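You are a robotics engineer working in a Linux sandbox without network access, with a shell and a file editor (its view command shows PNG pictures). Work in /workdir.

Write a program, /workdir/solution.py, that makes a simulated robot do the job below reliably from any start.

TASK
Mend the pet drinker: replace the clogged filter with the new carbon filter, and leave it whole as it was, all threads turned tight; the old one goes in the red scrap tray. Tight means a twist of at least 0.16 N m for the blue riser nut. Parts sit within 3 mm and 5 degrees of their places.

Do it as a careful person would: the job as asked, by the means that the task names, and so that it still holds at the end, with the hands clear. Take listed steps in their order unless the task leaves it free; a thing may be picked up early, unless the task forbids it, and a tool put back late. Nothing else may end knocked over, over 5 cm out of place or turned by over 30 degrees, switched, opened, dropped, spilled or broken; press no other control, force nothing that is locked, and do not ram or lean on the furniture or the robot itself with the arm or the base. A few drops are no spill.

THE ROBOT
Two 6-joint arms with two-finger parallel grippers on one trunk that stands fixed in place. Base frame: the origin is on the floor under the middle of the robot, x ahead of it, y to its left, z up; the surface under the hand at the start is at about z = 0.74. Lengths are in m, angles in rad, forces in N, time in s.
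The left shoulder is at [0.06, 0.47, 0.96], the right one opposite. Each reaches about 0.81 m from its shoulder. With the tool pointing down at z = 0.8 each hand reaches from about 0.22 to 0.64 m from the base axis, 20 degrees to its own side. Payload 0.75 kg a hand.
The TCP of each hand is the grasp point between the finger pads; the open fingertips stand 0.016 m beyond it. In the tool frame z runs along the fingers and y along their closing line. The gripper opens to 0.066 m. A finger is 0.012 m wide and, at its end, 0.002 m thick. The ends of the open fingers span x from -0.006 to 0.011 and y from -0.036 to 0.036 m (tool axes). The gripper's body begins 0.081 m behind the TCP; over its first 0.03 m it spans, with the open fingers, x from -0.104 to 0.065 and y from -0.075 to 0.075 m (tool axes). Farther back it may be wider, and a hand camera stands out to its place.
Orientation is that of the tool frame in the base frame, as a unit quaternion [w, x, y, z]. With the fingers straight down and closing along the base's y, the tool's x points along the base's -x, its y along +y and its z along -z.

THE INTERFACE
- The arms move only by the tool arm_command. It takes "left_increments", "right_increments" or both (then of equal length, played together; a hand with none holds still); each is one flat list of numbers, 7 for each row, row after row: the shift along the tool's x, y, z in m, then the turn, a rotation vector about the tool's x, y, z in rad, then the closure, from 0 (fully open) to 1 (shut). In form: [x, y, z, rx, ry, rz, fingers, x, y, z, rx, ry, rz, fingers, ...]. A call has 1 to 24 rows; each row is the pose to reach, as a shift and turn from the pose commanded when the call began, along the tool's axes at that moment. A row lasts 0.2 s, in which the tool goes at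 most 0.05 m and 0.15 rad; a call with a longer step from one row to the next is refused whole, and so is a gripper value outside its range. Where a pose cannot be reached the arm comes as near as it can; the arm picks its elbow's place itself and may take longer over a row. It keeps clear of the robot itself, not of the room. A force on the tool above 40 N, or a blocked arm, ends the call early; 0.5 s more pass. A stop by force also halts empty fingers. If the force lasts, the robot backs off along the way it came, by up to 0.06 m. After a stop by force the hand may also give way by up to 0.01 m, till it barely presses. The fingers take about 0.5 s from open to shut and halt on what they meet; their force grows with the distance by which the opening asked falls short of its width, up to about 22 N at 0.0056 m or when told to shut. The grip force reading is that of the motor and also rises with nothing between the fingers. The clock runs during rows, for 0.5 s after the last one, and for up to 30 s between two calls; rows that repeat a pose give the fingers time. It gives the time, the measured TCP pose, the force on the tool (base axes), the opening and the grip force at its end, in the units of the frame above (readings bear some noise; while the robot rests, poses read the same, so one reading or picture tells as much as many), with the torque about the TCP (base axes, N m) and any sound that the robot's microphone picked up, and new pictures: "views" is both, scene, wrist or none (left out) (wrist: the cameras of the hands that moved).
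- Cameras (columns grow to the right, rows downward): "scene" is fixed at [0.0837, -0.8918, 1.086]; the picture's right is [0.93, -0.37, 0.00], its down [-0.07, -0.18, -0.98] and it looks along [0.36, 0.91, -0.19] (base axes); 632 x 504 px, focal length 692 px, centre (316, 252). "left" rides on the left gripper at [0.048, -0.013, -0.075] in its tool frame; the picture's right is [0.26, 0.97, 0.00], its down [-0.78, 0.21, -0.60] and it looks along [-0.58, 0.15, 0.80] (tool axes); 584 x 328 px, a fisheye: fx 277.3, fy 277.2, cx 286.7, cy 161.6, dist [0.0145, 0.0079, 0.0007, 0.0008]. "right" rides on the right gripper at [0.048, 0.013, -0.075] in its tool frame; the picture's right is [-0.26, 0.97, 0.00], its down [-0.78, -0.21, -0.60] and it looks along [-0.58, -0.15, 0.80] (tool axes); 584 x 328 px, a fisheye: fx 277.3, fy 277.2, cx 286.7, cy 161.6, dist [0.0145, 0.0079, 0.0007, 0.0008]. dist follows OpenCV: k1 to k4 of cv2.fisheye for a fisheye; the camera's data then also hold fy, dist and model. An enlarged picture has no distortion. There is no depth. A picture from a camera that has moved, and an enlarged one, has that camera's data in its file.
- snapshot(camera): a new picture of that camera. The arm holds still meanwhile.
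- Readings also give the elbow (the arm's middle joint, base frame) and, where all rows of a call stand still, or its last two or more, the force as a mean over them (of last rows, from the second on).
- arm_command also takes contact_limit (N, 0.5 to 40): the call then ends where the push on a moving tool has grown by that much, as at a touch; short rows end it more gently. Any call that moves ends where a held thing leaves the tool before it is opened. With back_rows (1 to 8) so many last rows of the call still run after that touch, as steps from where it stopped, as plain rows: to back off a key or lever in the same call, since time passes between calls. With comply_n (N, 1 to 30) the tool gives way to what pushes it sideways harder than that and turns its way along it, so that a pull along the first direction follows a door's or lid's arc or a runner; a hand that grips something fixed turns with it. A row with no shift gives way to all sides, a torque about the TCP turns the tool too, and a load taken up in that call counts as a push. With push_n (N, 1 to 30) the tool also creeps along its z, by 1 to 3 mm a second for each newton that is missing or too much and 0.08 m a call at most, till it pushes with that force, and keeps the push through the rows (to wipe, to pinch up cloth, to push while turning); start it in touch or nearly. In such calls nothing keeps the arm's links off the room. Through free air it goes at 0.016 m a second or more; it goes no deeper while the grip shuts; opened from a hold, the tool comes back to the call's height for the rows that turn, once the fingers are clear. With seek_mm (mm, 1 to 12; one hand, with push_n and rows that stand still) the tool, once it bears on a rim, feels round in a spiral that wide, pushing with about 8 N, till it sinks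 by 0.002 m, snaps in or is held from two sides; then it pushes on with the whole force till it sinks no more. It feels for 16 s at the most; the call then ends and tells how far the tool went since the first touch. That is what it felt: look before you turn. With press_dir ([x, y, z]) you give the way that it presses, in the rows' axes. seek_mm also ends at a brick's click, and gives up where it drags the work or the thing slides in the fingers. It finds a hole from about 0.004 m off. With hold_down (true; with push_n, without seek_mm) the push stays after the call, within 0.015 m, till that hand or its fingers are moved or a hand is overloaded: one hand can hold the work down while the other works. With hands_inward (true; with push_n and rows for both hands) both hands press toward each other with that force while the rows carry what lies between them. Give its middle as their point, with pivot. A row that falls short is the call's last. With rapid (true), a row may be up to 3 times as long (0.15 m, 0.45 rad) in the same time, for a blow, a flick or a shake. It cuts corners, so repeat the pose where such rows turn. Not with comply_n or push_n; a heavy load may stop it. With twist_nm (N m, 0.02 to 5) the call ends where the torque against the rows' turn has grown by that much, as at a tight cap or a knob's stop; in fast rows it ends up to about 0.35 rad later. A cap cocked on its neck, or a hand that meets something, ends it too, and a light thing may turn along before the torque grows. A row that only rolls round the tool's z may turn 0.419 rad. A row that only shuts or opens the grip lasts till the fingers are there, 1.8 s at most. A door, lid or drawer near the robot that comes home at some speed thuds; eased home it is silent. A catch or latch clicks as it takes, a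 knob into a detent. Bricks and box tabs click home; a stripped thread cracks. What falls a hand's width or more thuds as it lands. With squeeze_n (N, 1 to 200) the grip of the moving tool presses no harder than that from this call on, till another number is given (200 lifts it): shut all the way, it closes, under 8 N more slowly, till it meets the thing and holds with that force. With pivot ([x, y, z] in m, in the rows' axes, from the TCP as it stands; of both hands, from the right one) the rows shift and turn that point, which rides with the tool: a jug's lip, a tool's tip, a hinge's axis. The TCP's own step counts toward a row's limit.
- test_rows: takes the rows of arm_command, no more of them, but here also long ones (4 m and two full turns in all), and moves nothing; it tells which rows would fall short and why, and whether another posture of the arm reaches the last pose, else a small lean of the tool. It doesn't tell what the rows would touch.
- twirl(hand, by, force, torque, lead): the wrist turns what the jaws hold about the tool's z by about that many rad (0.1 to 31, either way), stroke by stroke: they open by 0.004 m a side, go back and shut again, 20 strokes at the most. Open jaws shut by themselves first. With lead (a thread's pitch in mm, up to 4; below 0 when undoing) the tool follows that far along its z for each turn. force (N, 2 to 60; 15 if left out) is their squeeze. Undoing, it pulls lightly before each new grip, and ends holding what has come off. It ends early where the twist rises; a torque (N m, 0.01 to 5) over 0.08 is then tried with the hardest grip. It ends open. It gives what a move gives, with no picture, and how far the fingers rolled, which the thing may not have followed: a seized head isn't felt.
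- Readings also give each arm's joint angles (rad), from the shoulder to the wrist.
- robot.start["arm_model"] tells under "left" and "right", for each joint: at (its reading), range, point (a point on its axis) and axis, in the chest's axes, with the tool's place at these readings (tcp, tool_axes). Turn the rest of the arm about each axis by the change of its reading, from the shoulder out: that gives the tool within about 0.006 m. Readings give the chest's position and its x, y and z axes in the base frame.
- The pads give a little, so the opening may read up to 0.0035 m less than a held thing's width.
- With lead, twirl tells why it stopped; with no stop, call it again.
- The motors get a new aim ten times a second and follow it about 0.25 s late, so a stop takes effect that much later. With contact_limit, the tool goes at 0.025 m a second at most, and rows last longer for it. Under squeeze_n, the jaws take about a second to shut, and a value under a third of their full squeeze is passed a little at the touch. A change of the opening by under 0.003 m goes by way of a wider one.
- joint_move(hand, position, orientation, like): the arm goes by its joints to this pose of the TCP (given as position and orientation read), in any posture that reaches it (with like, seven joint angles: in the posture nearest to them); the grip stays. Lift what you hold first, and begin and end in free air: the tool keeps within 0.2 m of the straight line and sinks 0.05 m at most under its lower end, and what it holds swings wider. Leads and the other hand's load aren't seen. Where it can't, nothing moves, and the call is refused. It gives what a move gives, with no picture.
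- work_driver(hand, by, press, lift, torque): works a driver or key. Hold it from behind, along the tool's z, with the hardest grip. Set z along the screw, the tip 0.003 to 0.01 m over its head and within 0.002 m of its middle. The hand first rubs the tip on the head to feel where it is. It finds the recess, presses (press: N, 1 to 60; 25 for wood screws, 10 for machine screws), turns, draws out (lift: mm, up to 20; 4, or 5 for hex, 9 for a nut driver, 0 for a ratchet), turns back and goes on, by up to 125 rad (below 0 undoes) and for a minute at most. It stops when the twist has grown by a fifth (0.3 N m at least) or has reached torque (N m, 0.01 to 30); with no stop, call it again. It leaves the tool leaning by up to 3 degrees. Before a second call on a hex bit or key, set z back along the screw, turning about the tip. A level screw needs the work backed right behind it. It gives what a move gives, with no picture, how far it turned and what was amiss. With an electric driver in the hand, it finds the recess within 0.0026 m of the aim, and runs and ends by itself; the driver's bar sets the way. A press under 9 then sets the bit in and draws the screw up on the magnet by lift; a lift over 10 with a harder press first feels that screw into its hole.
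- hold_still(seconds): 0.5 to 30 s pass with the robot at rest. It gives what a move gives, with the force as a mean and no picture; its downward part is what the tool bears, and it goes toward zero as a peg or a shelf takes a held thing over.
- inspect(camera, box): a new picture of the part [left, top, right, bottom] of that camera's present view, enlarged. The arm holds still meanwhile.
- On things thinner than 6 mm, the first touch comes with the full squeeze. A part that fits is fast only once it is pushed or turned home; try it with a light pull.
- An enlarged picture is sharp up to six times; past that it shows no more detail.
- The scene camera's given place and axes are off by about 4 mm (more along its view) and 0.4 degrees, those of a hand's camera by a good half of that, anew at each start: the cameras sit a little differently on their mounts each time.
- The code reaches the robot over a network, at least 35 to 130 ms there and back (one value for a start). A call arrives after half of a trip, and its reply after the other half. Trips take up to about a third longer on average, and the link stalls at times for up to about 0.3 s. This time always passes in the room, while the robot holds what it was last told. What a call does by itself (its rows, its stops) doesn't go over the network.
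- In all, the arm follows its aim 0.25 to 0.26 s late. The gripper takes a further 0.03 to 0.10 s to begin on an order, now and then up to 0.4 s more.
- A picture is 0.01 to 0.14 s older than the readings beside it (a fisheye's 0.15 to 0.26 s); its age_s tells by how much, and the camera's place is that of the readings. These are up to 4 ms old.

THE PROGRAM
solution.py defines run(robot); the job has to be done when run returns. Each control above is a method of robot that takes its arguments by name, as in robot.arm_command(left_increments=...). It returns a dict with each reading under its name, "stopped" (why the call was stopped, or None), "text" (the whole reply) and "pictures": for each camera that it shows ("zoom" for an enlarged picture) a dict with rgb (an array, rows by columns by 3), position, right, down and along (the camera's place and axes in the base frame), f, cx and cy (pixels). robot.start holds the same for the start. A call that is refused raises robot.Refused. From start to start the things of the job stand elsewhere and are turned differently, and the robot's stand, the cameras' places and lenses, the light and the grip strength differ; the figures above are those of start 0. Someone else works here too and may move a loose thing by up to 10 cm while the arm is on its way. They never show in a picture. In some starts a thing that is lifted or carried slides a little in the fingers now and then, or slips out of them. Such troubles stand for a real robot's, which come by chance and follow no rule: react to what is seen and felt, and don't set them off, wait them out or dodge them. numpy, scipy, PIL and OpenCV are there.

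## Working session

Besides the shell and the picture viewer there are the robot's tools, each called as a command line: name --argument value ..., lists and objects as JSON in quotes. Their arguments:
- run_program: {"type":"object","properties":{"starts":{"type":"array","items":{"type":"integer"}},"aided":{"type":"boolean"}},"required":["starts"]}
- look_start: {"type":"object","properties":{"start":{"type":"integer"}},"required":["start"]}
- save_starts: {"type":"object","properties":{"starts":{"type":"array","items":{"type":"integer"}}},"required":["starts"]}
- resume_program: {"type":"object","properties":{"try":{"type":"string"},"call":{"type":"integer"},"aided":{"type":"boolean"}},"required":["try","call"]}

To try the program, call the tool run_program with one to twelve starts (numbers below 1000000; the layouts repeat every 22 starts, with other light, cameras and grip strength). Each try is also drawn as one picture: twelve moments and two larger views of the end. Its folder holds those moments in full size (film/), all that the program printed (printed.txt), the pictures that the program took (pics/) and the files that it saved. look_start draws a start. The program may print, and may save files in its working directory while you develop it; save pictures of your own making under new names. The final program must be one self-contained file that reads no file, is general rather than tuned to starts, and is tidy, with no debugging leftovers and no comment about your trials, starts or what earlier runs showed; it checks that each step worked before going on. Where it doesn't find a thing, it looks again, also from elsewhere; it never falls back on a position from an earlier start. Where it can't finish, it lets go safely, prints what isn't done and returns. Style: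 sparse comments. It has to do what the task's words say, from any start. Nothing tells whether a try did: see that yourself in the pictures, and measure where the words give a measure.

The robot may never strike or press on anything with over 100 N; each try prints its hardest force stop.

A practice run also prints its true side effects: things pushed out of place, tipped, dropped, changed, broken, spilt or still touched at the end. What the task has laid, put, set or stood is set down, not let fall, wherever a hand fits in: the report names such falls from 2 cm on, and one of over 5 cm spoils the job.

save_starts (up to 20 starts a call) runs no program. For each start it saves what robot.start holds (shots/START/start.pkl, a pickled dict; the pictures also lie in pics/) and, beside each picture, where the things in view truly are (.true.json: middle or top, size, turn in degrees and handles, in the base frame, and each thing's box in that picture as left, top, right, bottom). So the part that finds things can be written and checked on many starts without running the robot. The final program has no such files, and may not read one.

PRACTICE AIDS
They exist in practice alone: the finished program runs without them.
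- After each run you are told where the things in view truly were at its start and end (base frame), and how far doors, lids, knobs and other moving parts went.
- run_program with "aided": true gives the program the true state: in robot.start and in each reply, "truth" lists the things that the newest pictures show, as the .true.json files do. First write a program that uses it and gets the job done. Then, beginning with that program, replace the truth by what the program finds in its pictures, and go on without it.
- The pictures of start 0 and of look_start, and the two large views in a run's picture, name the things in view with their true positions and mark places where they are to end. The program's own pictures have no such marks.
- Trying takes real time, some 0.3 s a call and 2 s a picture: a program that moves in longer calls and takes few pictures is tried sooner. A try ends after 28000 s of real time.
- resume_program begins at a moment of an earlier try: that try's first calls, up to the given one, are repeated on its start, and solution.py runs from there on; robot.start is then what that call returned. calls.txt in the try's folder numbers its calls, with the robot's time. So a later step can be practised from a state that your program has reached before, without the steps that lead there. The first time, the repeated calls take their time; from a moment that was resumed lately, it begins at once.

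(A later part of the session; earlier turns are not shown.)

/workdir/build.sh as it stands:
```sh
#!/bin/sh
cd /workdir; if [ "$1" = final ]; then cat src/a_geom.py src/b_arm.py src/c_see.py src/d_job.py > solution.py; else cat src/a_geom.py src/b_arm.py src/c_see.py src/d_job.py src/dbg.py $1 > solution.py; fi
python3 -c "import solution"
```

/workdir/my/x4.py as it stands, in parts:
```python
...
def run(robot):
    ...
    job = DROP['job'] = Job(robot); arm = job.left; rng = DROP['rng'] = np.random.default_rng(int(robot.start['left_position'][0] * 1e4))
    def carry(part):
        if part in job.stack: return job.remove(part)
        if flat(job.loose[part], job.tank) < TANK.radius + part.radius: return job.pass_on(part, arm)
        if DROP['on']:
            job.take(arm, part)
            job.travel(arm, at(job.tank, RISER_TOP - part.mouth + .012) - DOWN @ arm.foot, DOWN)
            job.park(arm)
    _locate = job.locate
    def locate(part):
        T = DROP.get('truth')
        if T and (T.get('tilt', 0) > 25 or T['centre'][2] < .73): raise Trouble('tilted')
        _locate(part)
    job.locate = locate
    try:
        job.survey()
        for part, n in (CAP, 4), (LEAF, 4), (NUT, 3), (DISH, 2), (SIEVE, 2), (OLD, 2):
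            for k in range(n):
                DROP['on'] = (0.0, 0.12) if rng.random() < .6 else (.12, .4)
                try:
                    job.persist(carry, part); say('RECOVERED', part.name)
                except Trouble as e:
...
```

run_program --starts '[0,2,3,8,9,13,15,16,17,19]' --aided true

```text
start 0: the program ran to its end; ended at 34 s after 19 calls; force stops 0; side effects: none; picture: runs/019_start0/film.png
truly, at the start (base frame, m): carbon filter middle [0.281, -0.16, 0.76], turned 135.0 degrees; steel hair sieve middle [0.43, 0.052, 0.832], turned -90.0 degrees; white drinking dish middle [0.43, 0.052, 0.851], turned -90.0 degrees; green leaf spout middle [0.43, 0.052, 0.88], turned -90.0 degrees; blue riser nut middle [0.43, 0.052, 0.866], turned -90.0 degrees; orange spout cap middle [0.43, 0.052, 0.896], turned -90.0 degrees; drinker scrap top [0.475, -0.258, 0.753], turned -90.0 degrees; pet drinker tank middle [0.43, 0.052, 0.822], turned -90.0 degrees; grey drinker board middle [0.4, 0.052, 0.744], turned -90.0 degrees; red scrap tray middle [0.475, -0.258, 0.764], turned -90.0 degrees
truly, at the end (base frame, m): carbon filter middle [0.281, -0.16, 0.76], turned 135.0 degrees; steel hair sieve middle [0.43, 0.052, 0.832], turned -90.0 degrees; white drinking dish middle [0.43, 0.052, 0.851], turned -90.0 degrees; green leaf spout middle [0.43, 0.052, 0.88], turned -90.0 degrees; blue riser nut middle [0.43, 0.052, 0.866], turned -90.0 degrees; orange spout cap middle [0.43, 0.052, 0.896], turned -90.0 degrees; drinker scrap top [0.475, -0.258, 0.753], turned -90.0 degrees; red scrap tray middle [0.475, -0.258, 0.764], turned -90.0 degrees; grey drinker board middle [0.4, 0.052, 0.744], turned -90.0 degrees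; pet drinker tank middle [0.43, 0.052, 0.822], turned -90.0 degrees
^^^^^^^^^^^^^^^^^^^^^^
        open('state_%d_%s_%s.pkl' % (NOW['n'], getattr(step, '__name__', ''), part.name.split()[0]), 'wb'))
        ^^^^^^^^^^^^^^^^^^^^^^^^^^^^^^^^^^^^^^^^^^^^^^^^^^^^^^^^^^^^^^^^^^^^^^^^^^^^^^^^^^^^^^^^^^^^^^^^^^^
AttributeError: Can't get local object 'run.<locals>.locate'

start 2: the program ran to its end; ended at 31 s after 15 calls; force stops 0; side effects: none; picture: runs/019_start2/film.png
truly, at the start (base frame, m): carbon filter middle [0.296, -0.009, 0.76], turned 158.0 degrees; white drinking dish middle [0.43, 0.102, 0.851], turned -90.0 degrees; green leaf spout middle [0.43, 0.102, 0.88], turned -90.0 degrees; orange spout cap middle [0.43, 0.102, 0.896], turned -90.0 degrees; clogged filter middle [0.43, 0.102, 0.818], turned -90.0 degrees; drinker scrap top [0.475, -0.208, 0.753], turned -90.0 degrees; red scrap tray middle [0.475, -0.208, 0.764], turned -90.0 degrees; pet drinker tank middle [0.43, 0.102, 0.822], turned -90.0 degrees; grey drinker board middle [0.4, 0.102, 0.744], turned -90.0 degrees; pet drinker leaflet middle [0.69, 0.102, 0.873], turned -90.0 degrees
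truly, at the end (base frame, m): carbon filter middle [0.296, -0.009, 0.76], turned 158.0 degrees; steel hair sieve middle [0.43, 0.102, 0.832], turned -90.0 degrees; white drinking dish middle [0.43, 0.102, 0.851], turned -90.0 degrees; green leaf spout middle [0.43, 0.102, 0.88], turned -90.0 degrees; blue riser nut middle [0.43, 0.102, 0.866], turned -90.0 degrees; orange spout cap middle [0.43, 0.102, 0.896], turned -90.0 degrees; drinker scrap top [0.475, -0.208, 0.753], turned -90.0 degrees; grey drinker board middle [0.4, 0.102, 0.744], turned -90.0 degrees; pet drinker tank middle [0.43, 0.102, 0.822], turned -90.0 degrees; red scrap tray middle [0.475, -0.208, 0.764], turned -90.0 degrees; pet drinker leaflet middle [0.69, 0.102, 0.873], turned -90.0 degrees
^^^^^^^^^^^^^^^^^^^^^^
        open('state_%d_%s_%s.pkl' % (NOW['n'], getattr(step, '__name__', ''), part.name.split()[0]), 'wb'))
        ^^^^^^^^^^^^^^^^^^^^^^^^^^^^^^^^^^^^^^^^^^^^^^^^^^^^^^^^^^^^^^^^^^^^^^^^^^^^^^^^^^^^^^^^^^^^^^^^^^^
AttributeError: Can't get local object 'run.<locals>.locate'

start 3: the program ran to its end; ended at 32 s after 15 calls; force stops 0; side effects: none; picture: runs/019_start3/film.png
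truly, at the start (base frame, m): carbon filter middle [0.311, 0.045, 0.76], turned 132.0 degrees; steel hair sieve middle [0.48, 0.202, 0.832], turned -90.0 degrees; white drinking dish middle [0.48, 0.202, 0.851], turned -90.0 degrees; green leaf spout middle [0.48, 0.202, 0.88], turned -90.0 degrees; blue riser nut middle [0.48, 0.202, 0.866], turned -90.0 degrees; orange spout cap middle [0.48, 0.202, 0.896], turned -90.0 degrees; drinker scrap top [0.525, -0.108, 0.753], turned -90.0 degrees; pet drinker tank middle [0.48, 0.202, 0.822], turned -90.0 degrees; grey drinker board middle [0.45, 0.202, 0.744], turned -90.0 degrees; red scrap tray middle [0.525, -0.108, 0.764], turned -90.0 degrees
truly, at the end (base frame, m): carbon filter middle [0.311, 0.045, 0.76], turned 132.0 degrees; steel hair sieve middle [0.48, 0.202, 0.832], turned -90.0 degrees; white drinking dish middle [0.48, 0.202, 0.851], turned -90.0 degrees; green leaf spout middle [0.48, 0.202, 0.88], turned -90.0 degrees; blue riser nut middle [0.48, 0.202, 0.866], turned -90.0 degrees; orange spout cap middle [0.48, 0.202, 0.896], turned -90.0 degrees; drinker scrap top [0.525, -0.108, 0.753], turned -90.0 degrees; grey drinker board middle [0.45, 0.202, 0.744], turned -90.0 degrees; pet drinker tank middle [0.48, 0.202, 0.822], turned -90.0 degrees; red scrap tray middle [0.525, -0.108, 0.764], turned -90.0 degrees; white baking board middle [0.505, 0.202, 0.556], turned -90.0 degrees; dark biscuit roof middle [0.59, -0.013, 0.566], turned -90.0 degrees; pet drinker leaflet middle [0.74, 0.202, 0.873], turned -90.0 degrees
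^^^^^^^^^^^^^^^^^^^^^^
        open('state_%d_%s_%s.pkl' % (NOW['n'], getattr(step, '__name__', ''), part.name.split()[0]), 'wb'))
        ^^^^^^^^^^^^^^^^^^^^^^^^^^^^^^^^^^^^^^^^^^^^^^^^^^^^^^^^^^^^^^^^^^^^^^^^^^^^^^^^^^^^^^^^^^^^^^^^^^^
AttributeError: Can't get local object 'run.<locals>.locate'

start 8: the program ran to its end; ended at 29 s after 13 calls; force stops 0; side effects: none; picture: runs/019_start8/film.png
truly, at the start (base frame, m): carbon filter middle [0.388, -0.009, 0.76], turned 175.0 degrees; steel hair sieve middle [0.48, 0.152, 0.832], turned -90.0 degrees; white drinking dish middle [0.48, 0.152, 0.851], turned -90.0 degrees; green leaf spout middle [0.48, 0.152, 0.88], turned -90.0 degrees; orange spout cap middle [0.48, 0.152, 0.896], turned -90.0 degrees; clogged filter middle [0.48, 0.152, 0.818], turned -90.0 degrees; drinker scrap top [0.525, -0.158, 0.753], turned -90.0 degrees; red scrap tray middle [0.525, -0.158, 0.764], turned -90.0 degrees; pet drinker tank middle [0.48, 0.152, 0.822], turned -90.0 degrees; grey drinker board middle [0.45, 0.152, 0.744], turned -90.0 degrees
truly, at the end (base frame, m): carbon filter middle [0.388, -0.009, 0.76], turned 175.0 degrees; steel hair sieve middle [0.48, 0.152, 0.832], turned -90.0 degrees; white drinking dish middle [0.48, 0.152, 0.851], turned -90.0 degrees; green leaf spout middle [0.48, 0.152, 0.88], turned -90.0 degrees; orange spout cap middle [0.48, 0.152, 0.896], turned -90.0 degrees; drinker scrap top [0.525, -0.158, 0.753], turned -90.0 degrees; grey drinker board middle [0.45, 0.152, 0.744], turned -90.0 degrees; pet drinker tank middle [0.48, 0.152, 0.822], turned -90.0 degrees; red scrap tray middle [0.525, -0.158, 0.764], turned -90.0 degrees; white baking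 board middle [0.505, 0.152, 0.556], turned -90.0 degrees; pet drinker leaflet middle [0.74, 0.152, 0.873], turned -90.0 degrees
^^^^^^^^^^^^^^^^^^^^^^
        open('state_%d_%s_%s.pkl' % (NOW['n'], getattr(step, '__name__', ''), part.name.split()[0]), 'wb'))
        ^^^^^^^^^^^^^^^^^^^^^^^^^^^^^^^^^^^^^^^^^^^^^^^^^^^^^^^^^^^^^^^^^^^^^^^^^^^^^^^^^^^^^^^^^^^^^^^^^^^
AttributeError: Can't get local object 'run.<locals>.locate'

start 9: the program ran to its end; ended at 31 s after 15 calls; force stops 0; side effects: none; picture: runs/019_start9/film.png
truly, at the start (base frame, m): carbon filter middle [0.385, -0.04, 0.76], turned 17.0 degrees; steel hair sieve middle [0.53, 0.202, 0.832], turned -90.0 degrees; white drinking dish middle [0.53, 0.202, 0.851], turned -90.0 degrees; green leaf spout middle [0.53, 0.202, 0.88], turned -90.0 degrees; blue riser nut middle [0.53, 0.202, 0.866], turned -90.0 degrees; orange spout cap middle [0.53, 0.202, 0.896], turned -90.0 degrees; clogged filter middle [0.53, 0.202, 0.818], turned -90.0 degrees; drinker scrap top [0.575, -0.108, 0.753], turned -90.0 degrees; pet drinker tank middle [0.53, 0.202, 0.822], turned -90.0 degrees; grey drinker board middle [0.5, 0.202, 0.744], turned -90.0 degrees; red scrap tray middle [0.575, -0.108, 0.764], turned -90.0 degrees
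truly, at the end (base frame, m): carbon filter middle [0.385, -0.04, 0.76], turned 17.0 degrees; steel hair sieve middle [0.53, 0.202, 0.832], turned -90.0 degrees; white drinking dish middle [0.53, 0.202, 0.851], turned -90.0 degrees; green leaf spout middle [0.53, 0.202, 0.88], turned -90.0 degrees; blue riser nut middle [0.53, 0.202, 0.866], turned -90.0 degrees; orange spout cap middle [0.53, 0.202, 0.896], turned -90.0 degrees; clogged filter middle [0.53, 0.202, 0.818], turned -90.0 degrees; drinker scrap top [0.575, -0.108, 0.753], turned -90.0 degrees; red scrap tray middle [0.575, -0.108, 0.764], turned -90.0 degrees; grey drinker board middle [0.5, 0.202, 0.744], turned -90.0 degrees; pet drinker tank middle [0.53, 0.202, 0.822], turned -90.0 degrees
^^^^^^^^^^^^^^^^^^^^^^
        open('state_%d_%s_%s.pkl' % (NOW['n'], getattr(step, '__name__', ''), part.name.split()[0]), 'wb'))
        ^^^^^^^^^^^^^^^^^^^^^^^^^^^^^^^^^^^^^^^^^^^^^^^^^^^^^^^^^^^^^^^^^^^^^^^^^^^^^^^^^^^^^^^^^^^^^^^^^^^
AttributeError: Can't get local object 'run.<locals>.locate'

start 13: the program ran to its end; ended at 33 s after 17 calls; force stops 0; side effects: none; picture: runs/019_start13/film.png
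truly, at the start (base frame, m): carbon filter middle [0.384, 0.005, 0.76], turned -95.0 degrees; steel hair sieve middle [0.53, 0.152, 0.832], turned -90.0 degrees; white drinking dish middle [0.53, 0.152, 0.851], turned -90.0 degrees; green leaf spout middle [0.53, 0.152, 0.88], turned -90.0 degrees; orange spout cap middle [0.53, 0.152, 0.896], turned -90.0 degrees; clogged filter middle [0.53, 0.152, 0.818], turned -90.0 degrees; drinker scrap top [0.575, -0.158, 0.753], turned -90.0 degrees; pet drinker tank middle [0.53, 0.152, 0.822], turned -90.0 degrees; grey drinker board middle [0.5, 0.152, 0.744], turned -90.0 degrees; red scrap tray middle [0.575, -0.158, 0.764], turned -90.0 degrees
truly, at the end (base frame, m): carbon filter middle [0.384, 0.005, 0.76], turned -95.0 degrees; steel hair sieve middle [0.53, 0.152, 0.832], turned -90.0 degrees; white drinking dish middle [0.53, 0.152, 0.851], turned -90.0 degrees; green leaf spout middle [0.53, 0.152, 0.88], turned -90.0 degrees; orange spout cap middle [0.53, 0.152, 0.896], turned -90.0 degrees; clogged filter middle [0.53, 0.152, 0.818], turned -90.0 degrees; drinker scrap top [0.575, -0.158, 0.753], turned -90.0 degrees; grey drinker board middle [0.5, 0.152, 0.744], turned -90.0 degrees; pet drinker tank middle [0.53, 0.152, 0.822], turned -90.0 degrees; red scrap tray middle [0.575, -0.158, 0.764], turned -90.0 degrees; pet drinker leaflet middle [0.79, 0.152, 0.873], turned -90.0 degrees
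^^^^^^^^^^^^^^^^^^^^^^
        open('state_%d_%s_%s.pkl' % (NOW['n'], getattr(step, '__name__', ''), part.name.split()[0]), 'wb'))
        ^^^^^^^^^^^^^^^^^^^^^^^^^^^^^^^^^^^^^^^^^^^^^^^^^^^^^^^^^^^^^^^^^^^^^^^^^^^^^^^^^^^^^^^^^^^^^^^^^^^
AttributeError: Can't get local object 'run.<locals>.locate'

start 15: the program ran to its end; ended at 31 s after 17 calls; force stops 0; side effects: none; picture: runs/019_start15/film.png
truly, at the start (base frame, m): carbon filter middle [0.312, -0.067, 0.76], turned 104.0 degrees; steel hair sieve middle [0.43, 0.052, 0.832], turned -90.0 degrees; white drinking dish middle [0.43, 0.052, 0.851], turned -90.0 degrees; green leaf spout middle [0.43, 0.052, 0.88], turned -90.0 degrees; blue riser nut middle [0.43, 0.052, 0.866], turned -90.0 degrees; orange spout cap middle [0.43, 0.052, 0.896], turned -90.0 degrees; drinker scrap top [0.475, -0.258, 0.753], turned -90.0 degrees; pet drinker tank middle [0.43, 0.052, 0.822], turned -90.0 degrees; grey drinker board middle [0.4, 0.052, 0.744], turned -90.0 degrees; red scrap tray middle [0.475, -0.258, 0.764], turned -90.0 degrees; pet drinker leaflet middle [0.69, 0.052, 0.873], turned -90.0 degrees
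truly, at the end (base frame, m): carbon filter middle [0.383, -0.107, 0.76], turned 105.0 degrees; steel hair sieve middle [0.43, 0.052, 0.832], turned -90.0 degrees; white drinking dish middle [0.43, 0.052, 0.851], turned -90.0 degrees; green leaf spout middle [0.43, 0.052, 0.88], turned -90.0 degrees; blue riser nut middle [0.43, 0.052, 0.866], turned -90.0 degrees; orange spout cap middle [0.43, 0.052, 0.896], turned -90.0 degrees; drinker scrap top [0.475, -0.258, 0.753], turned -90.0 degrees; pet drinker tank middle [0.43, 0.052, 0.822], turned -90.0 degrees; grey drinker board middle [0.4, 0.052, 0.744], turned -90.0 degrees; red scrap tray middle [0.475, -0.258, 0.764], turned -90.0 degrees; pet drinker leaflet middle [0.69, 0.052, 0.873], turned -90.0 degrees
^^^^^^^^^^^^^^^^^^^^^^
        open('state_%d_%s_%s.pkl' % (NOW['n'], getattr(step, '__name__', ''), part.name.split()[0]), 'wb'))
        ^^^^^^^^^^^^^^^^^^^^^^^^^^^^^^^^^^^^^^^^^^^^^^^^^^^^^^^^^^^^^^^^^^^^^^^^^^^^^^^^^^^^^^^^^^^^^^^^^^^
AttributeError: Can't get local object 'run.<locals>.locate'

start 16: the program ran to its end; ended at 33 s after 17 calls; force stops 0; side effects: none; picture: runs/019_start16/film.png
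truly, at the start (base frame, m): carbon filter middle [0.324, 0.08, 0.76], turned 104.0 degrees; white drinking dish middle [0.43, 0.202, 0.851], turned -90.0 degrees; green leaf spout middle [0.43, 0.202, 0.88], turned -90.0 degrees; orange spout cap middle [0.43, 0.202, 0.896], turned -90.0 degrees; clogged filter middle [0.43, 0.202, 0.818], turned -90.0 degrees; drinker scrap top [0.475, -0.108, 0.753], turned -90.0 degrees; pet drinker tank middle [0.43, 0.202, 0.822], turned -90.0 degrees; grey drinker board middle [0.4, 0.202, 0.744], turned -90.0 degrees; red scrap tray middle [0.475, -0.108, 0.764], turned -90.0 degrees; pet drinker leaflet middle [0.69, 0.202, 0.873], turned -90.0 degrees
truly, at the end (base frame, m): carbon filter middle [0.324, 0.08, 0.76], turned 104.0 degrees; steel hair sieve middle [0.43, 0.202, 0.832], turned -90.0 degrees; white drinking dish middle [0.43, 0.202, 0.851], turned -90.0 degrees; green leaf spout middle [0.43, 0.202, 0.88], turned -90.0 degrees; blue riser nut middle [0.43, 0.202, 0.866], turned -90.0 degrees; orange spout cap middle [0.43, 0.202, 0.896], turned -90.0 degrees; drinker scrap top [0.475, -0.108, 0.753], turned -90.0 degrees; grey drinker board middle [0.4, 0.202, 0.744], turned -90.0 degrees; pet drinker tank middle [0.43, 0.202, 0.822], turned -90.0 degrees; red scrap tray middle [0.475, -0.108, 0.764], turned -90.0 degrees; pet drinker leaflet middle [0.69, 0.202, 0.873], turned -90.0 degrees
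^^^^^^^^^^^^^^^^^^^^^^
        open('state_%d_%s_%s.pkl' % (NOW['n'], getattr(step, '__name__', ''), part.name.split()[0]), 'wb'))
        ^^^^^^^^^^^^^^^^^^^^^^^^^^^^^^^^^^^^^^^^^^^^^^^^^^^^^^^^^^^^^^^^^^^^^^^^^^^^^^^^^^^^^^^^^^^^^^^^^^^
AttributeError: Can't get local object 'run.<locals>.locate'

start 17: the program ran to its end; ended at 28 s after 13 calls; force stops 0; side effects: none; picture: runs/019_start17/film.png
truly, at the start (base frame, m): carbon filter middle [0.353, -0.102, 0.76], turned 69.0 degrees; steel hair sieve middle [0.48, 0.102, 0.832], turned -90.0 degrees; white drinking dish middle [0.48, 0.102, 0.851], turned -90.0 degrees; green leaf spout middle [0.48, 0.102, 0.88], turned -90.0 degrees; orange spout cap middle [0.48, 0.102, 0.896], turned -90.0 degrees; clogged filter middle [0.48, 0.102, 0.818], turned -90.0 degrees; drinker scrap top [0.525, -0.208, 0.753], turned -90.0 degrees; red scrap tray middle [0.525, -0.208, 0.764], turned -90.0 degrees; pet drinker tank middle [0.48, 0.102, 0.822], turned -90.0 degrees; grey drinker board middle [0.45, 0.102, 0.744], turned -90.0 degrees
truly, at the end (base frame, m): carbon filter middle [0.353, -0.102, 0.76], turned 69.0 degrees; steel hair sieve middle [0.48, 0.102, 0.832], turned -90.0 degrees; white drinking dish middle [0.48, 0.102, 0.851], turned -90.0 degrees; green leaf spout middle [0.48, 0.102, 0.88], turned -90.0 degrees; orange spout cap middle [0.48, 0.102, 0.896], turned -90.0 degrees; drinker scrap top [0.525, -0.208, 0.753], turned -90.0 degrees; red scrap tray middle [0.525, -0.208, 0.764], turned -90.0 degrees; grey drinker board middle [0.45, 0.102, 0.744], turned -90.0 degrees; pet drinker tank middle [0.48, 0.102, 0.822], turned -90.0 degrees; pet drinker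 leaflet middle [0.74, 0.102, 0.873], turned -90.0 degrees
^^^^^^^^^^^^^^^^^^^^^^
        open('state_%d_%s_%s.pkl' % (NOW['n'], getattr(step, '__name__', ''), part.name.split()[0]), 'wb'))
        ^^^^^^^^^^^^^^^^^^^^^^^^^^^^^^^^^^^^^^^^^^^^^^^^^^^^^^^^^^^^^^^^^^^^^^^^^^^^^^^^^^^^^^^^^^^^^^^^^^^
AttributeError: Can't get local object 'run.<locals>.locate'

start 19: the program ran to its end; ended at 40 s after 22 calls; force stops 0; side effects: none; picture: runs/019_start19/film.png
truly, at the start (base frame, m): carbon filter middle [0.366, 0.062, 0.76], turned 112.0 degrees; white drinking dish middle [0.53, 0.152, 0.851], turned -90.0 degrees; green leaf spout middle [0.53, 0.152, 0.88], turned -90.0 degrees; orange spout cap middle [0.53, 0.152, 0.896], turned -90.0 degrees; clogged filter middle [0.53, 0.152, 0.818], turned -90.0 degrees; drinker scrap top [0.575, -0.158, 0.753], turned -90.0 degrees; pet drinker tank middle [0.53, 0.152, 0.822], turned -90.0 degrees; grey drinker board middle [0.5, 0.152, 0.744], turned -90.0 degrees; red scrap tray middle [0.575, -0.158, 0.764], turned -90.0 degrees
truly, at the end (base frame, m): carbon filter middle [0.366, 0.062, 0.76], turned 112.0 degrees; steel hair sieve middle [0.53, 0.152, 0.832], turned -90.0 degrees; white drinking dish middle [0.53, 0.152, 0.851], turned -90.0 degrees; green leaf spout middle [0.53, 0.152, 0.88], turned -90.0 degrees; blue riser nut middle [0.53, 0.152, 0.866], turned -90.0 degrees; orange spout cap middle [0.53, 0.152, 0.896], turned -90.0 degrees; drinker scrap top [0.575, -0.158, 0.753], turned -90.0 degrees; grey drinker board middle [0.5, 0.152, 0.744], turned -90.0 degrees; pet drinker tank middle [0.53, 0.152, 0.822], turned -90.0 degrees; red scrap tray middle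 [0.575, -0.158, 0.764], turned -90.0 degrees; pet drinker leaflet middle [0.79, 0.152, 0.873], turned -90.0 degrees
^^^^^^^^^^^^^^^^^^^^^^
        open('state_%d_%s_%s.pkl' % (NOW['n'], getattr(step, '__name__', ''), part.name.split()[0]), 'wb'))
        ^^^^^^^^^^^^^^^^^^^^^^^^^^^^^^^^^^^^^^^^^^^^^^^^^^^^^^^^^^^^^^^^^^^^^^^^^^^^^^^^^^^^^^^^^^^^^^^^^^^
AttributeError: Can't get local object 'run.<locals>.locate'
```

```bash
cd /workdir && sed -i 's/^    _locate = job.locate/    _locate = Job.locate/; s/^    def locate(part):/    def locate(self, part):/; s/^        _locate(part)/        _locate(self, part)/; s/^    job.locate = locate/    Job.locate = locate/' my/x4.py && cat my/drop.py my/x4.py > my/x4all.py && ./build.sh my/x4all.py
```

```text
(no output)
```

run_program --starts '[0,2,3,8,9,13,16,17]' --aided true

```text
start 0: the program ran to its end; ended at 327 s after 221 calls; force stops 0; side effects: drinker bud on the floor; picture: runs/020_start0/film.png
truly, at the start (base frame, m): carbon filter middle [0.281, -0.16, 0.76], turned 135.0 degrees; steel hair sieve middle [0.43, 0.052, 0.832], turned -90.0 degrees; white drinking dish middle [0.43, 0.052, 0.851], turned -90.0 degrees; green leaf spout middle [0.43, 0.052, 0.88], turned -90.0 degrees; blue riser nut middle [0.43, 0.052, 0.866], turned -90.0 degrees; orange spout cap middle [0.43, 0.052, 0.896], turned -90.0 degrees; drinker scrap top [0.475, -0.258, 0.753], turned -90.0 degrees; pet drinker tank middle [0.43, 0.052, 0.822], turned -90.0 degrees; grey drinker board middle [0.4, 0.052, 0.744], turned -90.0 degrees; red scrap tray middle [0.475, -0.258, 0.764], turned -90.0 degrees
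truly, at the end (base frame, m): carbon filter middle [0.281, -0.16, 0.76], turned 135.0 degrees; steel hair sieve middle [0.406, 0.074, 0.872], turned -101.0 degrees; white drinking dish middle [0.473, 0.263, 0.757], turned -82.0 degrees; green leaf spout middle [0.492, 0.317, 0.759], turned 79.0 degrees; blue riser nut middle [0.445, 0.311, 0.758], turned 77.0 degrees; clogged filter middle [0.426, 0.058, 0.818], turned -84.0 degrees; drinker scrap top [0.475, -0.258, 0.753], turned -90.0 degrees; pet drinker tank middle [0.426, 0.058, 0.822], turned -84.0 degrees; grey drinker board middle [0.4, 0.052, 0.744], turned -90.0 degrees; red scrap tray middle [0.475, -0.258, 0.764], turned -90.0 degrees; pet drinker leaflet middle [0.69, 0.052, 0.873], turned -90.0 degrees
the cap slipped out of the fingers: trying again
the leaf slipped out of the fingers: trying again
the leaf slipped out of the fingers: trying again
the nut slipped out of the fingers: trying again
the dish slipped out of the fingers: trying again
the dish slipped out of the fingers: trying again
the sieve slipped out of the fingers: trying again
LOST cap tilted | LOST leaf tilted | LOST nut tilted | LOST sieve tilted

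start 2: the program ran to its end; ended at 259 s after 158 calls; force stops 0; side effects: drinker bud on the floor; picture: runs/020_start2/film.png
truly, at the start (base frame, m): carbon filter middle [0.296, -0.009, 0.76], turned 158.0 degrees; white drinking dish middle [0.43, 0.102, 0.851], turned -90.0 degrees; green leaf spout middle [0.43, 0.102, 0.88], turned -90.0 degrees; orange spout cap middle [0.43, 0.102, 0.896], turned -90.0 degrees; clogged filter middle [0.43, 0.102, 0.818], turned -90.0 degrees; drinker scrap top [0.475, -0.208, 0.753], turned -90.0 degrees; red scrap tray middle [0.475, -0.208, 0.764], turned -90.0 degrees; pet drinker tank middle [0.43, 0.102, 0.822], turned -90.0 degrees; grey drinker board middle [0.4, 0.102, 0.744], turned -90.0 degrees; pet drinker leaflet middle [0.69, 0.102, 0.873], turned -90.0 degrees
truly, at the end (base frame, m): carbon filter middle [0.296, -0.009, 0.76], turned 158.0 degrees; steel hair sieve middle [0.403, 0.168, 0.841], turned 134.0 degrees; white drinking dish middle [0.315, 0.239, 0.757], turned -77.0 degrees; green leaf spout middle [0.57, 0.267, 0.754], turned 81.0 degrees; blue riser nut middle [0.49, 0.42, 0.755], turned -15.0 degrees; clogged filter middle [0.428, 0.103, 0.818], turned -88.0 degrees; drinker scrap top [0.475, -0.208, 0.753], turned -90.0 degrees; pet drinker tank middle [0.428, 0.104, 0.822], turned -89.0 degrees; grey drinker board middle [0.4, 0.102, 0.744], turned -90.0 degrees; pet drinker leaflet middle [0.69, 0.102, 0.873], turned -90.0 degrees; red scrap tray middle [0.475, -0.208, 0.764], turned -90.0 degrees; white baking board middle [0.455, 0.102, 0.556], turned -90.0 degrees
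the cap slipped out of the fingers: trying again
the leaf slipped out of the fingers: trying again
the nut slipped out of the fingers: trying again
the dish slipped out of the fingers: trying again
the dish slipped out of the fingers: trying again
the sieve slipped out of the fingers: trying again
LOST cap the cap cannot be reached or passed on | LOST leaf tilted | LOST nut the nut cannot be reached or passed on | LOST sieve tilted

start 3: the program ran to its end; ended at 517 s after 316 calls; force stops 0; side effects: none; picture: runs/020_start3/film.png
truly, at the start (base frame, m): carbon filter middle [0.311, 0.045, 0.76], turned 132.0 degrees; steel hair sieve middle [0.48, 0.202, 0.832], turned -90.0 degrees; white drinking dish middle [0.48, 0.202, 0.851], turned -90.0 degrees; green leaf spout middle [0.48, 0.202, 0.88], turned -90.0 degrees; blue riser nut middle [0.48, 0.202, 0.866], turned -90.0 degrees; orange spout cap middle [0.48, 0.202, 0.896], turned -90.0 degrees; drinker scrap top [0.525, -0.108, 0.753], turned -90.0 degrees; pet drinker tank middle [0.48, 0.202, 0.822], turned -90.0 degrees; grey drinker board middle [0.45, 0.202, 0.744], turned -90.0 degrees; red scrap tray middle [0.525, -0.108, 0.764], turned -90.0 degrees
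truly, at the end (base frame, m): carbon filter middle [0.311, 0.045, 0.76], turned 132.0 degrees; steel hair sieve middle [0.48, 0.202, 0.832], turned -90.0 degrees; white drinking dish middle [0.48, 0.203, 0.852], turned -91.0 degrees; green leaf spout middle [0.443, 0.366, 0.756], turned 79.0 degrees; blue riser nut middle [0.512, 0.503, 0.755], turned -122.0 degrees; orange spout cap middle [0.269, 0.458, 0.751], turned -139.0 degrees; drinker scrap top [0.525, -0.108, 0.753], turned -90.0 degrees; red scrap tray middle [0.525, -0.108, 0.764], turned -90.0 degrees; pet drinker tank middle [0.48, 0.202, 0.822], turned -90.0 degrees; grey drinker board middle [0.45, 0.202, 0.744], turned -90.0 degrees; pet drinker leaflet middle [0.74, 0.202, 0.873], turned -90.0 degrees
the cap slipped out of the fingers: trying again
the leaf slipped out of the fingers: trying again
the leaf slipped out of the fingers: trying again
the leaf slipped out of the fingers: trying again
the nut slipped out of the fingers: trying again
the nut slipped out of the fingers: trying again
the nut slipped out of the fingers: trying again
the dish slipped out of the fingers: trying again
LOST cap the cap is nowhere to be seen | LOST leaf tilted | LOST dish the dish is nowhere to be seen

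start 8: the program ran to its end; ended at 374 s after 239 calls; force stops 0; side effects: none; picture: runs/020_start8/film.png
truly, at the start (base frame, m): carbon filter middle [0.388, -0.009, 0.76], turned 175.0 degrees; steel hair sieve middle [0.48, 0.152, 0.832], turned -90.0 degrees; white drinking dish middle [0.48, 0.152, 0.851], turned -90.0 degrees; green leaf spout middle [0.48, 0.152, 0.88], turned -90.0 degrees; orange spout cap middle [0.48, 0.152, 0.896], turned -90.0 degrees; clogged filter middle [0.48, 0.152, 0.818], turned -90.0 degrees; drinker scrap top [0.525, -0.158, 0.753], turned -90.0 degrees; red scrap tray middle [0.525, -0.158, 0.764], turned -90.0 degrees; pet drinker tank middle [0.48, 0.152, 0.822], turned -90.0 degrees; grey drinker board middle [0.45, 0.152, 0.744], turned -90.0 degrees
truly, at the end (base frame, m): carbon filter middle [0.388, -0.009, 0.76], turned 175.0 degrees; steel hair sieve middle [0.46, 0.2, 0.873], turned -47.0 degrees; white drinking dish middle [0.525, 0.36, 0.757], turned -53.0 degrees; green leaf spout middle [0.454, 0.279, 0.756], turned -86.0 degrees; blue riser nut middle [0.537, 0.414, 0.759], turned -4.0 degrees; orange spout cap middle [0.504, 0.407, 0.762], turned -4.0 degrees; clogged filter middle [0.475, 0.18, 0.818], turned -51.0 degrees; drinker scrap top [0.525, -0.158, 0.753], turned -90.0 degrees; pet drinker tank middle [0.476, 0.18, 0.822], turned -51.0 degrees; grey drinker board middle [0.45, 0.152, 0.744], turned -90.0 degrees; pet drinker leaflet middle [0.74, 0.152, 0.873], turned -90.0 degrees; red scrap tray middle [0.525, -0.158, 0.764], turned -90.0 degrees; white baking board middle [0.505, 0.152, 0.556], turned -90.0 degrees
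the cap slipped out of the fingers: trying again
the leaf slipped out of the fingers: trying again
the leaf has to be reached in another way: trying again
the leaf has to be reached in another way: trying again
the leaf has to be reached in another way: trying again
the leaf has to be reached in another way: trying again
the leaf has to be reached in another way: trying again
the leaf has to be reached in another way: trying again
the leaf has to be reached in another way: trying again
the leaf has to be reached in another way: trying again
the nut slipped out of the fingers: trying again
the nut is on the riser: trying again
the nut does not turn: trying again
the nut slipped out of the fingers: trying again
the dish slipped out of the fingers: trying again
the dish slipped out of the fingers: trying again
the sieve slipped out of the fingers: trying again
LOST cap tilted | LOST leaf the leaf gave trouble too often | LOST nut tilted | LOST sieve tilted

start 9: the program ran to its end; ended at 329 s after 212 calls; force stops 0; side effects: drinker dish is still touched; picture: runs/020_start9/film.png
truly, at the start (base frame, m): carbon filter middle [0.385, -0.04, 0.76], turned 17.0 degrees; steel hair sieve middle [0.53, 0.202, 0.832], turned -90.0 degrees; white drinking dish middle [0.53, 0.202, 0.851], turned -90.0 degrees; green leaf spout middle [0.53, 0.202, 0.88], turned -90.0 degrees; blue riser nut middle [0.53, 0.202, 0.866], turned -90.0 degrees; orange spout cap middle [0.53, 0.202, 0.896], turned -90.0 degrees; clogged filter middle [0.53, 0.202, 0.818], turned -90.0 degrees; drinker scrap top [0.575, -0.108, 0.753], turned -90.0 degrees; pet drinker tank middle [0.53, 0.202, 0.822], turned -90.0 degrees; grey drinker board middle [0.5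, 0.202, 0.744], turned -90.0 degrees; red scrap tray middle [0.575, -0.108, 0.764], turned -90.0 degrees
truly, at the end (base frame, m): carbon filter middle [0.385, -0.04, 0.76], turned 17.0 degrees; steel hair sieve middle [0.526, 0.205, 0.832], turned -88.0 degrees; white drinking dish middle [0.523, 0.263, 0.869], turned -69.0 degrees; green leaf spout middle [0.52, 0.321, 0.834], turned -72.0 degrees; orange spout cap middle [0.405, 0.272, 0.759], turned -129.0 degrees; clogged filter middle [0.526, 0.205, 0.818], turned -88.0 degrees; drinker scrap top [0.575, -0.108, 0.753], turned -90.0 degrees; pet drinker tank middle [0.527, 0.204, 0.822], turned -89.0 degrees; grey drinker board middle [0.5, 0.202, 0.744], turned -90.0 degrees; pet drinker leaflet middle [0.79, 0.202, 0.873], turned -90.0 degrees; red scrap tray middle [0.575, -0.108, 0.764], turned -90.0 degrees; white baking board middle [0.555, 0.202, 0.556], turned -90.0 degrees
the cap slipped out of the fingers: trying again
the leaf slipped out of the fingers: trying again
the nut slipped out of the fingers: trying again
the nut slipped out of the fingers: trying again
the nut slipped out of the fingers: trying again
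the dish slipped out of the fingers: trying again
the dish slipped out of the fingers: trying again
LOST cap the cap cannot be reached or passed on | LOST leaf tilted | LOST dish tilted

start 13: the program ran to its end; ended at 313 s after 194 calls; force stops 0; side effects: none; picture: runs/020_start13/film.png
truly, at the start (base frame, m): carbon filter middle [0.384, 0.005, 0.76], turned -95.0 degrees; steel hair sieve middle [0.53, 0.152, 0.832], turned -90.0 degrees; white drinking dish middle [0.53, 0.152, 0.851], turned -90.0 degrees; green leaf spout middle [0.53, 0.152, 0.88], turned -90.0 degrees; orange spout cap middle [0.53, 0.152, 0.896], turned -90.0 degrees; clogged filter middle [0.53, 0.152, 0.818], turned -90.0 degrees; drinker scrap top [0.575, -0.158, 0.753], turned -90.0 degrees; pet drinker tank middle [0.53, 0.152, 0.822], turned -90.0 degrees; grey drinker board middle [0.5, 0.152, 0.744], turned -90.0 degrees; red scrap tray middle [0.575, -0.158, 0.764], turned -90.0 degrees
truly, at the end (base frame, m): carbon filter middle [0.384, 0.005, 0.76], turned -95.0 degrees; steel hair sieve middle [0.523, 0.156, 0.832], turned -87.0 degrees; white drinking dish middle [0.523, 0.155, 0.852], turned -86.0 degrees; green leaf spout middle [0.522, 0.279, 0.756], turned -89.0 degrees; blue riser nut middle [0.532, 0.207, 0.852], turned -18.0 degrees; orange spout cap middle [0.505, 0.195, 0.854], turned 115.0 degrees; clogged filter middle [0.523, 0.156, 0.818], turned -87.0 degrees; drinker scrap top [0.575, -0.158, 0.753], turned -90.0 degrees; red scrap tray middle [0.575, -0.158, 0.764], turned -90.0 degrees; pet drinker tank middle [0.523, 0.155, 0.822], turned -87.0 degrees; grey drinker board middle [0.5, 0.152, 0.744], turned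 -90.0 degrees
the cap slipped out of the fingers: trying again
the leaf slipped out of the fingers: trying again
the leaf slipped out of the fingers: trying again
the leaf has to be reached in another way: trying again
the leaf has to be reached in another way: trying again
the leaf has to be reached in another way: trying again
the leaf has to be reached in another way: trying again
the leaf has to be reached in another way: trying again
the leaf has to be reached in another way: trying again
the leaf has to be reached in another way: trying again
the leaf has to be reached in another way: trying again
the nut slipped out of the fingers: trying again
the dish slipped out of the fingers: trying again
LOST cap tilted | LOST leaf the leaf gave trouble too often | LOST nut the nut cannot be reached or passed on | LOST dish the dish is nowhere to be seen

start 16: the program ran to its end; ended at 526 s after 358 calls; force stops 2, the hardest at 43 N; side effects: none; picture: runs/020_start16/film.png
truly, at the start (base frame, m): carbon filter middle [0.324, 0.08, 0.76], turned 104.0 degrees; white drinking dish middle [0.43, 0.202, 0.851], turned -90.0 degrees; green leaf spout middle [0.43, 0.202, 0.88], turned -90.0 degrees; orange spout cap middle [0.43, 0.202, 0.896], turned -90.0 degrees; clogged filter middle [0.43, 0.202, 0.818], turned -90.0 degrees; drinker scrap top [0.475, -0.108, 0.753], turned -90.0 degrees; pet drinker tank middle [0.43, 0.202, 0.822], turned -90.0 degrees; grey drinker board middle [0.4, 0.202, 0.744], turned -90.0 degrees; red scrap tray middle [0.475, -0.108, 0.764], turned -90.0 degrees; pet drinker leaflet middle [0.69, 0.202, 0.873], turned -90.0 degrees
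truly, at the end (base frame, m): carbon filter middle [0.324, 0.08, 0.76], turned 104.0 degrees; steel hair sieve middle [0.43, 0.201, 0.832], turned -90.0 degrees; white drinking dish middle [0.466, 0.391, 0.764], turned -93.0 degrees; green leaf spout middle [0.469, 0.433, 0.762], turned -97.0 degrees; blue riser nut middle [0.446, 0.306, 0.756], turned -8.0 degrees; orange spout cap middle [0.394, 0.313, 0.757], turned -23.0 degrees; drinker scrap top [0.475, -0.108, 0.753], turned -90.0 degrees; red scrap tray middle [0.475, -0.108, 0.764], turned -90.0 degrees; pet drinker tank middle [0.43, 0.202, 0.822], turned -90.0 degrees; grey drinker board middle [0.4, 0.202, 0.744], turned -90.0 degrees; pet drinker leaflet middle [0.69, 0.202, 0.873], turned -90.0 degrees
the cap slipped out of the fingers: trying again
the cap slipped out of the fingers: trying again
the cap has to be reached in another way: trying again
the cap has to be reached in another way: trying again
the cap has to be reached in another way: trying again
the cap has to be reached in another way: trying again
the cap has to be reached in another way: trying again
the cap has to be reached in another way: trying again
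the cap has to be reached in another way: trying again
the cap has to be reached in another way: trying again
the leaf slipped out of the fingers: trying again
the left hand met something: trying again
the left hand met something: trying again
the nut slipped out of the fingers: trying again
the nut slipped out of the fingers: trying again
the nut has to be reached in another way: trying again
the nut has to be reached in another way: trying again
the nut has to be reached in another way: trying again
the nut has to be reached in another way: trying again
the nut has to be reached in another way: trying again
the nut has to be reached in another way: trying again
the nut has to be reached in another way: trying again
the nut has to be reached in another way: trying again
the dish slipped out of the fingers: trying again
the dish is on the riser: trying again
the dish slipped out of the fingers: trying again
the sieve slipped out of the fingers: trying again
LOST cap the cap gave trouble too often | LOST leaf tilted | LOST nut the nut gave trouble too often | LOST sieve the sieve is nowhere to be seen

start 17: the program ran to its end; ended at 296 s after 202 calls; force stops 0; side effects: drinker nut is still touched; picture: runs/020_start17/film.png
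truly, at the start (base frame, m): carbon filter middle [0.353, -0.102, 0.76], turned 69.0 degrees; steel hair sieve middle [0.48, 0.102, 0.832], turned -90.0 degrees; white drinking dish middle [0.48, 0.102, 0.851], turned -90.0 degrees; green leaf spout middle [0.48, 0.102, 0.88], turned -90.0 degrees; orange spout cap middle [0.48, 0.102, 0.896], turned -90.0 degrees; clogged filter middle [0.48, 0.102, 0.818], turned -90.0 degrees; drinker scrap top [0.525, -0.208, 0.753], turned -90.0 degrees; red scrap tray middle [0.525, -0.208, 0.764], turned -90.0 degrees; pet drinker tank middle [0.48, 0.102, 0.822], turned -90.0 degrees; grey drinker board middle [0.45, 0.102, 0.744], turned -90.0 degrees
truly, at the end (base frame, m): carbon filter middle [0.353, -0.102, 0.76], turned 69.0 degrees; steel hair sieve middle [0.47, 0.086, 0.832], turned -91.0 degrees; white drinking dish middle [0.47, 0.086, 0.851], turned -91.0 degrees; green leaf spout middle [0.45, 0.139, 0.853], turned 149.0 degrees; blue riser nut middle [0.47, 0.086, 0.866], turned -93.0 degrees; orange spout cap middle [0.42, 0.295, 0.757], turned -32.0 degrees; clogged filter middle [0.47, 0.086, 0.818], turned -91.0 degrees; drinker scrap top [0.525, -0.208, 0.753], turned -90.0 degrees; pet drinker tank middle [0.47, 0.086, 0.822], turned -91.0 degrees; grey drinker board middle [0.45, 0.102, 0.744], turned -90.0 degrees; pet drinker leaflet middle [0.74, 0.102, 0.873], turned -90.0 degrees; red scrap tray middle [0.525, -0.208, 0.764], turned -90.0 degrees; white baking board middle [0.505, 0.102, 0.556], turned -90.0 degrees
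the cap slipped out of the fingers: trying again
the cap slipped out of the fingers: trying again
the cap slipped out of the fingers: trying again
the cap slipped out of the fingers: trying again
the leaf slipped out of the fingers: trying again
the fingers did not close on the dish: trying again
the fingers did not close on the dish: trying again
the fingers did not close on the dish: trying again
the fingers did not close on the dish: trying again
the fingers did not close on the dish: trying again
the fingers did not close on the dish: trying again
the fingers did not close on the dish: trying again
the fingers did not close on the dish: trying again
LOST leaf tilted | LOST nut tilted | LOST dish the dish gave trouble too often
```

```bash
cd /workdir && ./build.sh final && grep -E 'DROPPED|RECOVERED|LOST' runs/020_*/trace.txt | sed 's/runs.020_//; s/.trace.txt:/ /' | awk '{ if ($4=="DROPPED") printf "\n%s", $0; else { $1=$2=$3=""; printf "   ==>%s", $0 } }' | cut -c1-200 | sort -k6,6 -k9,9n
```

```text
start9  31   55 DROPPED 1 cap at d 28 z 910 -> ('d 0 z 897 tilt 0', [0.53, 0.202, 0.897])   ==>   LOST cap the cap cannot be reached or passed on
start2  29   54 DROPPED 1 cap at d 30 z 910 -> ('d 0 z 897 tilt 0', [0.43, 0.102, 0.897])   ==>   LOST cap the cap cannot be reached or passed on
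start3  31   55 DROPPED 1 cap at d 56 z 910 -> ('d 0 z 897 tilt 0', [0.48, 0.202, 0.897])   ==>   LOST cap the cap is nowhere to be seen
start16  69  105 DROPPED 2 cap at d 79 z 897 -> ('d 118 z 757 tilt 0', [0.393, 0.314, 0.757])   ==>   RECOVERED cap   ==>   LOST cap the cap gave trouble too often
start0  41   65 DROPPED 1 cap at d 83 z 902 -> ('d 66 z 854 tilt 180', [0.407, 0.114, 0.854])   ==>   LOST cap tilted
start8  28   52 DROPPED 1 cap at d 83 z 901 -> ('d 64 z 856 tilt 146', [0.417, 0.163, 0.856])   ==>   LOST cap tilted
start13  34   61 DROPPED 1 cap at d 110 z 876 -> ('d 39 z 854 tilt 180', [0.518, 0.189, 0.854])   ==>   LOST cap tilted
start16  33   56 DROPPED 1 cap at d 110 z 874 -> ('d 53 z 854 tilt 0', [0.414, 0.253, 0.854])   ==>   RECOVERED cap
start17  32   58 DROPPED 1 cap at d 110 z 875 -> ('d 53 z 854 tilt 0', [0.461, 0.152, 0.854])   ==>   RECOVERED cap
start17  88  133 DROPPED 3 cap at d 157 z 854 -> ('d 202 z 757 tilt 0', [0.418, 0.294, 0.757])   ==>   RECOVERED cap
start17 104  151 DROPPED 4 cap at d 171 z 826 -> ('d 202 z 757 tilt 0', [0.42, 0.295, 0.757])   ==>   RECOVERED cap
start17  71  112 DROPPED 2 cap at d 212 z 819 -> ('d 272 z 757 tilt 0', [0.395, 0.36, 0.757])   ==>   RECOVERED cap
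start0 180  274 DROPPED 6 dish at d 2 z 903 -> ('d 172 z 757 tilt 0', [0.445, 0.229, 0.757])   ==>   RECOVERED dish
start2 137  232 DROPPED 5 dish at d 2 z 904 -> ('d 52 z 882 tilt 25', [0.428, 0.156, 0.882])   ==>   RECOVERED dish
start9 212  329 DROPPED 7 dish at d 4 z 903 -> ('d 59 z 869 tilt 34', [0.523, 0.263, 0.869])   ==>   LOST dish tilted
start16 243  353 DROPPED 6 dish at d 57 z 909 -> ('d 1 z 852 tilt 0', [0.43, 0.201, 0.852])   ==>   RECOVERED dish
start3 281  454 DROPPED 8 dish at d 57 z 910 -> ('d 1 z 852 tilt 0', [0.48, 0.203, 0.852])   ==>   LOST dish the dish is nowhere to be seen
start2 121  213 DROPPED 4 dish at d 84 z 910 -> ('d 174 z 757 tilt 0', [0.462, 0.275, 0.757])   ==>   RECOVERED dish
start8 223  351 DROPPED 6 dish at d 103 z 904 -> ('d 187 z 757 tilt 0', [0.525, 0.36, 0.757])   ==>   RECOVERED dish
start9 179  283 DROPPED 6 dish at d 107 z 910 -> ('d 193 z 768 tilt 9', [0.521, 0.397, 0.768])   ==>   RECOVERED dish
start13 161  258 DROPPED 5 dish at d 136 z 911 -> ('d 0 z 852 tilt 0', [0.523, 0.155, 0.852])   ==>   LOST dish the dish is nowhere to be seen
start16 306  446 DROPPED 7 dish at d 147 z 888 -> ('d 192 z 764 tilt 5', [0.466, 0.391, 0.764])   ==>   RECOVERED dish
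start8 206  332 DROPPED 5 dish at d 192 z 848 -> ('d 187 z 757 tilt 0', [0.53, 0.359, 0.757])   ==>   RECOVERED dish
start0 164  256 DROPPED 5 dish at d 213 z 811 -> ('d 210 z 757 tilt 0', [0.471, 0.263, 0.757])   ==>   RECOVERED dish
start0  85  120 DROPPED 3 leaf at d 2 z 904 -> ('d 45 z 854 tilt 176', [0.433, 0.097, 0.854])   ==>   LOST leaf tilted
start3 136  229 DROPPED 4 leaf at d 24 z 904 -> ('d 168 z 756 tilt 180', [0.443, 0.366, 0.756])   ==>   LOST leaf tilted
start3  94  172 DROPPED 3 leaf at d 78 z 904 -> ('d 109 z 756 tilt 0', [0.454, 0.308, 0.756])   ==>   RECOVERED leaf
start17 120  174 DROPPED 5 leaf at d 83 z 910 -> ('d 22 z 875 tilt 62', [0.472, 0.122, 0.875])   ==>   LOST leaf tilted   ==>   LOST nut tilted   ==>   LOST dish the dish gave trouble too often
start9  50   78 DROPPED 2 leaf at d 83 z 910 -> ('d 55 z 853 tilt 180', [0.484, 0.232, 0.853])   ==>   LOST leaf tilted
start13  67  102 DROPPED 3 leaf at d 87 z 886 -> ('d 127 z 756 tilt 0', [0.522, 0.279, 0.756])   ==>   RECOVERED leaf   ==>   LOST leaf the leaf gave trouble too often
start0  54   80 DROPPED 2 leaf at d 95 z 892 -> ('d 43 z 861 tilt 18', [0.425, 0.095, 0.861])   ==>   RECOVERED leaf
start16  98  135 DROPPED 3 leaf at d 95 z 892 -> ('d 44 z 866 tilt 29', [0.425, 0.246, 0.866])   ==>   LOST leaf tilted
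start2  46   76 DROPPED 2 leaf at d 162 z 874 -> ('d 188 z 756 tilt 180', [0.532, 0.26, 0.756])   ==>   LOST leaf tilted
start8  45   73 DROPPED 2 leaf at d 176 z 851 -> ('d 128 z 756 tilt 0', [0.462, 0.279, 0.756])   ==>   RECOVERED leaf   ==>   LOST leaf the leaf gave trouble too often
start13  52   85 DROPPED 2 leaf at d 216 z 840 -> ('d 178 z 756 tilt 0', [0.512, 0.329, 0.756])   ==>   RECOVERED leaf
start3  79  154 DROPPED 2 leaf at d 216 z 836 -> ('d 188 z 756 tilt 0', [0.454, 0.388, 0.756])   ==>   RECOVERED leaf
start8 189  310 DROPPED 4 nut at d 3 z 903 -> ('d 49 z 852 tilt 180', [0.487, 0.228, 0.852])   ==>   LOST nut tilted
start3 232  391 DROPPED 6 nut at d 25 z 903 -> ('d 54 z 853 tilt 0', [0.483, 0.256, 0.853])   ==>   RECOVERED nut
start13 144  235 DROPPED 4 nut at d 29 z 910 -> ('d 0 z 878 tilt 0', [0.523, 0.155, 0.878])   ==>   LOST nut the nut cannot be reached or passed on
start2 101  186 DROPPED 3 nut at d 29 z 910 -> ('d 0 z 878 tilt 0', [0.429, 0.103, 0.878])   ==>   LOST nut the nut cannot be reached or passed on
start8 124  207 DROPPED 3 nut at d 30 z 910 -> ('d 0 z 878 tilt 0', [0.475, 0.151, 0.878])   ==>   RECOVERED nut
start16 206  310 DROPPED 5 nut at d 51 z 904 -> ('d 106 z 755 tilt 0', [0.447, 0.307, 0.755])   ==>   RECOVERED nut   ==>   LOST nut the nut gave trouble too often
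start0 147  233 DROPPED 4 nut at d 83 z 889 -> ('d 51 z 852 tilt 180', [0.383, 0.086, 0.852])   ==>   LOST nut tilted
start16 169  263 DROPPED 4 nut at d 83 z 886 -> ('d 41 z 866 tilt 0', [0.435, 0.243, 0.866])   ==>   RECOVERED nut
start9 116  201 DROPPED 3 nut at d 109 z 875 -> ('d 40 z 853 tilt 0', [0.534, 0.243, 0.853])   ==>   RECOVERED nut
start3 196  344 DROPPED 5 nut at d 110 z 876 -> ('d 55 z 853 tilt 0', [0.484, 0.257, 0.853])   ==>   RECOVERED nut
start9 149  244 DROPPED 4 nut at d 131 z 879 -> ('d 173 z 755 tilt 0', [0.548, 0.376, 0.755])   ==>   RECOVERED nut
start9 164  262 DROPPED 5 nut at d 149 z 819 -> ('d 173 z 755 tilt 0', [0.547, 0.376, 0.755])   ==>   RECOVERED nut
start3 265  433 DROPPED 7 nut at d 239 z 813 -> ('d 303 z 755 tilt 0', [0.512, 0.503, 0.755])   ==>   RECOVERED nut
start16 325  469 DROPPED 8 sieve at d 29 z 909 -> ('d 1 z 832 tilt 0', [0.43, 0.201, 0.832])   ==>   LOST sieve the sieve is nowhere to be seen
start2 158  259 DROPPED 6 sieve at d 58 z 909 -> ('d 69 z 841 tilt 148', [0.403, 0.168, 0.841])   ==>   LOST sieve tilted
start0 221  327 DROPPED 7 sieve at d 78 z 911 -> ('d 26 z 872 tilt 57', [0.406, 0.074, 0.872])   ==>   LOST sieve tilted
start8 239  374 DROPPED 7 sieve at d 82 z 910 -> ('d 26 z 873 tilt 55', [0.46, 0.2, 0.873])   ==>   LOST sieve tilted
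```

```bash
cd /workdir && python3 - <<'E'
import cv2,numpy as np,glob
L=['020_start0/drop1_cap','020_start8/drop1_cap','020_start0/drop3_leaf','020_start3/drop4_leaf','020_start17/drop5_leaf','020_start16/drop3_leaf','020_start8/drop4_nut','020_start0/drop4_nut','020_start9/drop7_dish','020_start2/drop6_sieve','020_start0/drop7_sieve','020_start8/drop7_sieve']
ims=[]
for l in L:
    im=cv2.imread('runs/%s_left.jpg'%l)[:300,90:500].copy(); cv2.putText(im,l[4:],(4,16),0,.5,(0,0,255),1); ims.append(im)
cv2.imwrite('my/a.png',np.vstack([np.hstack(ims[i:i+4]) for i in range(0,12,4)]))
E
```

```text
(no output)
```

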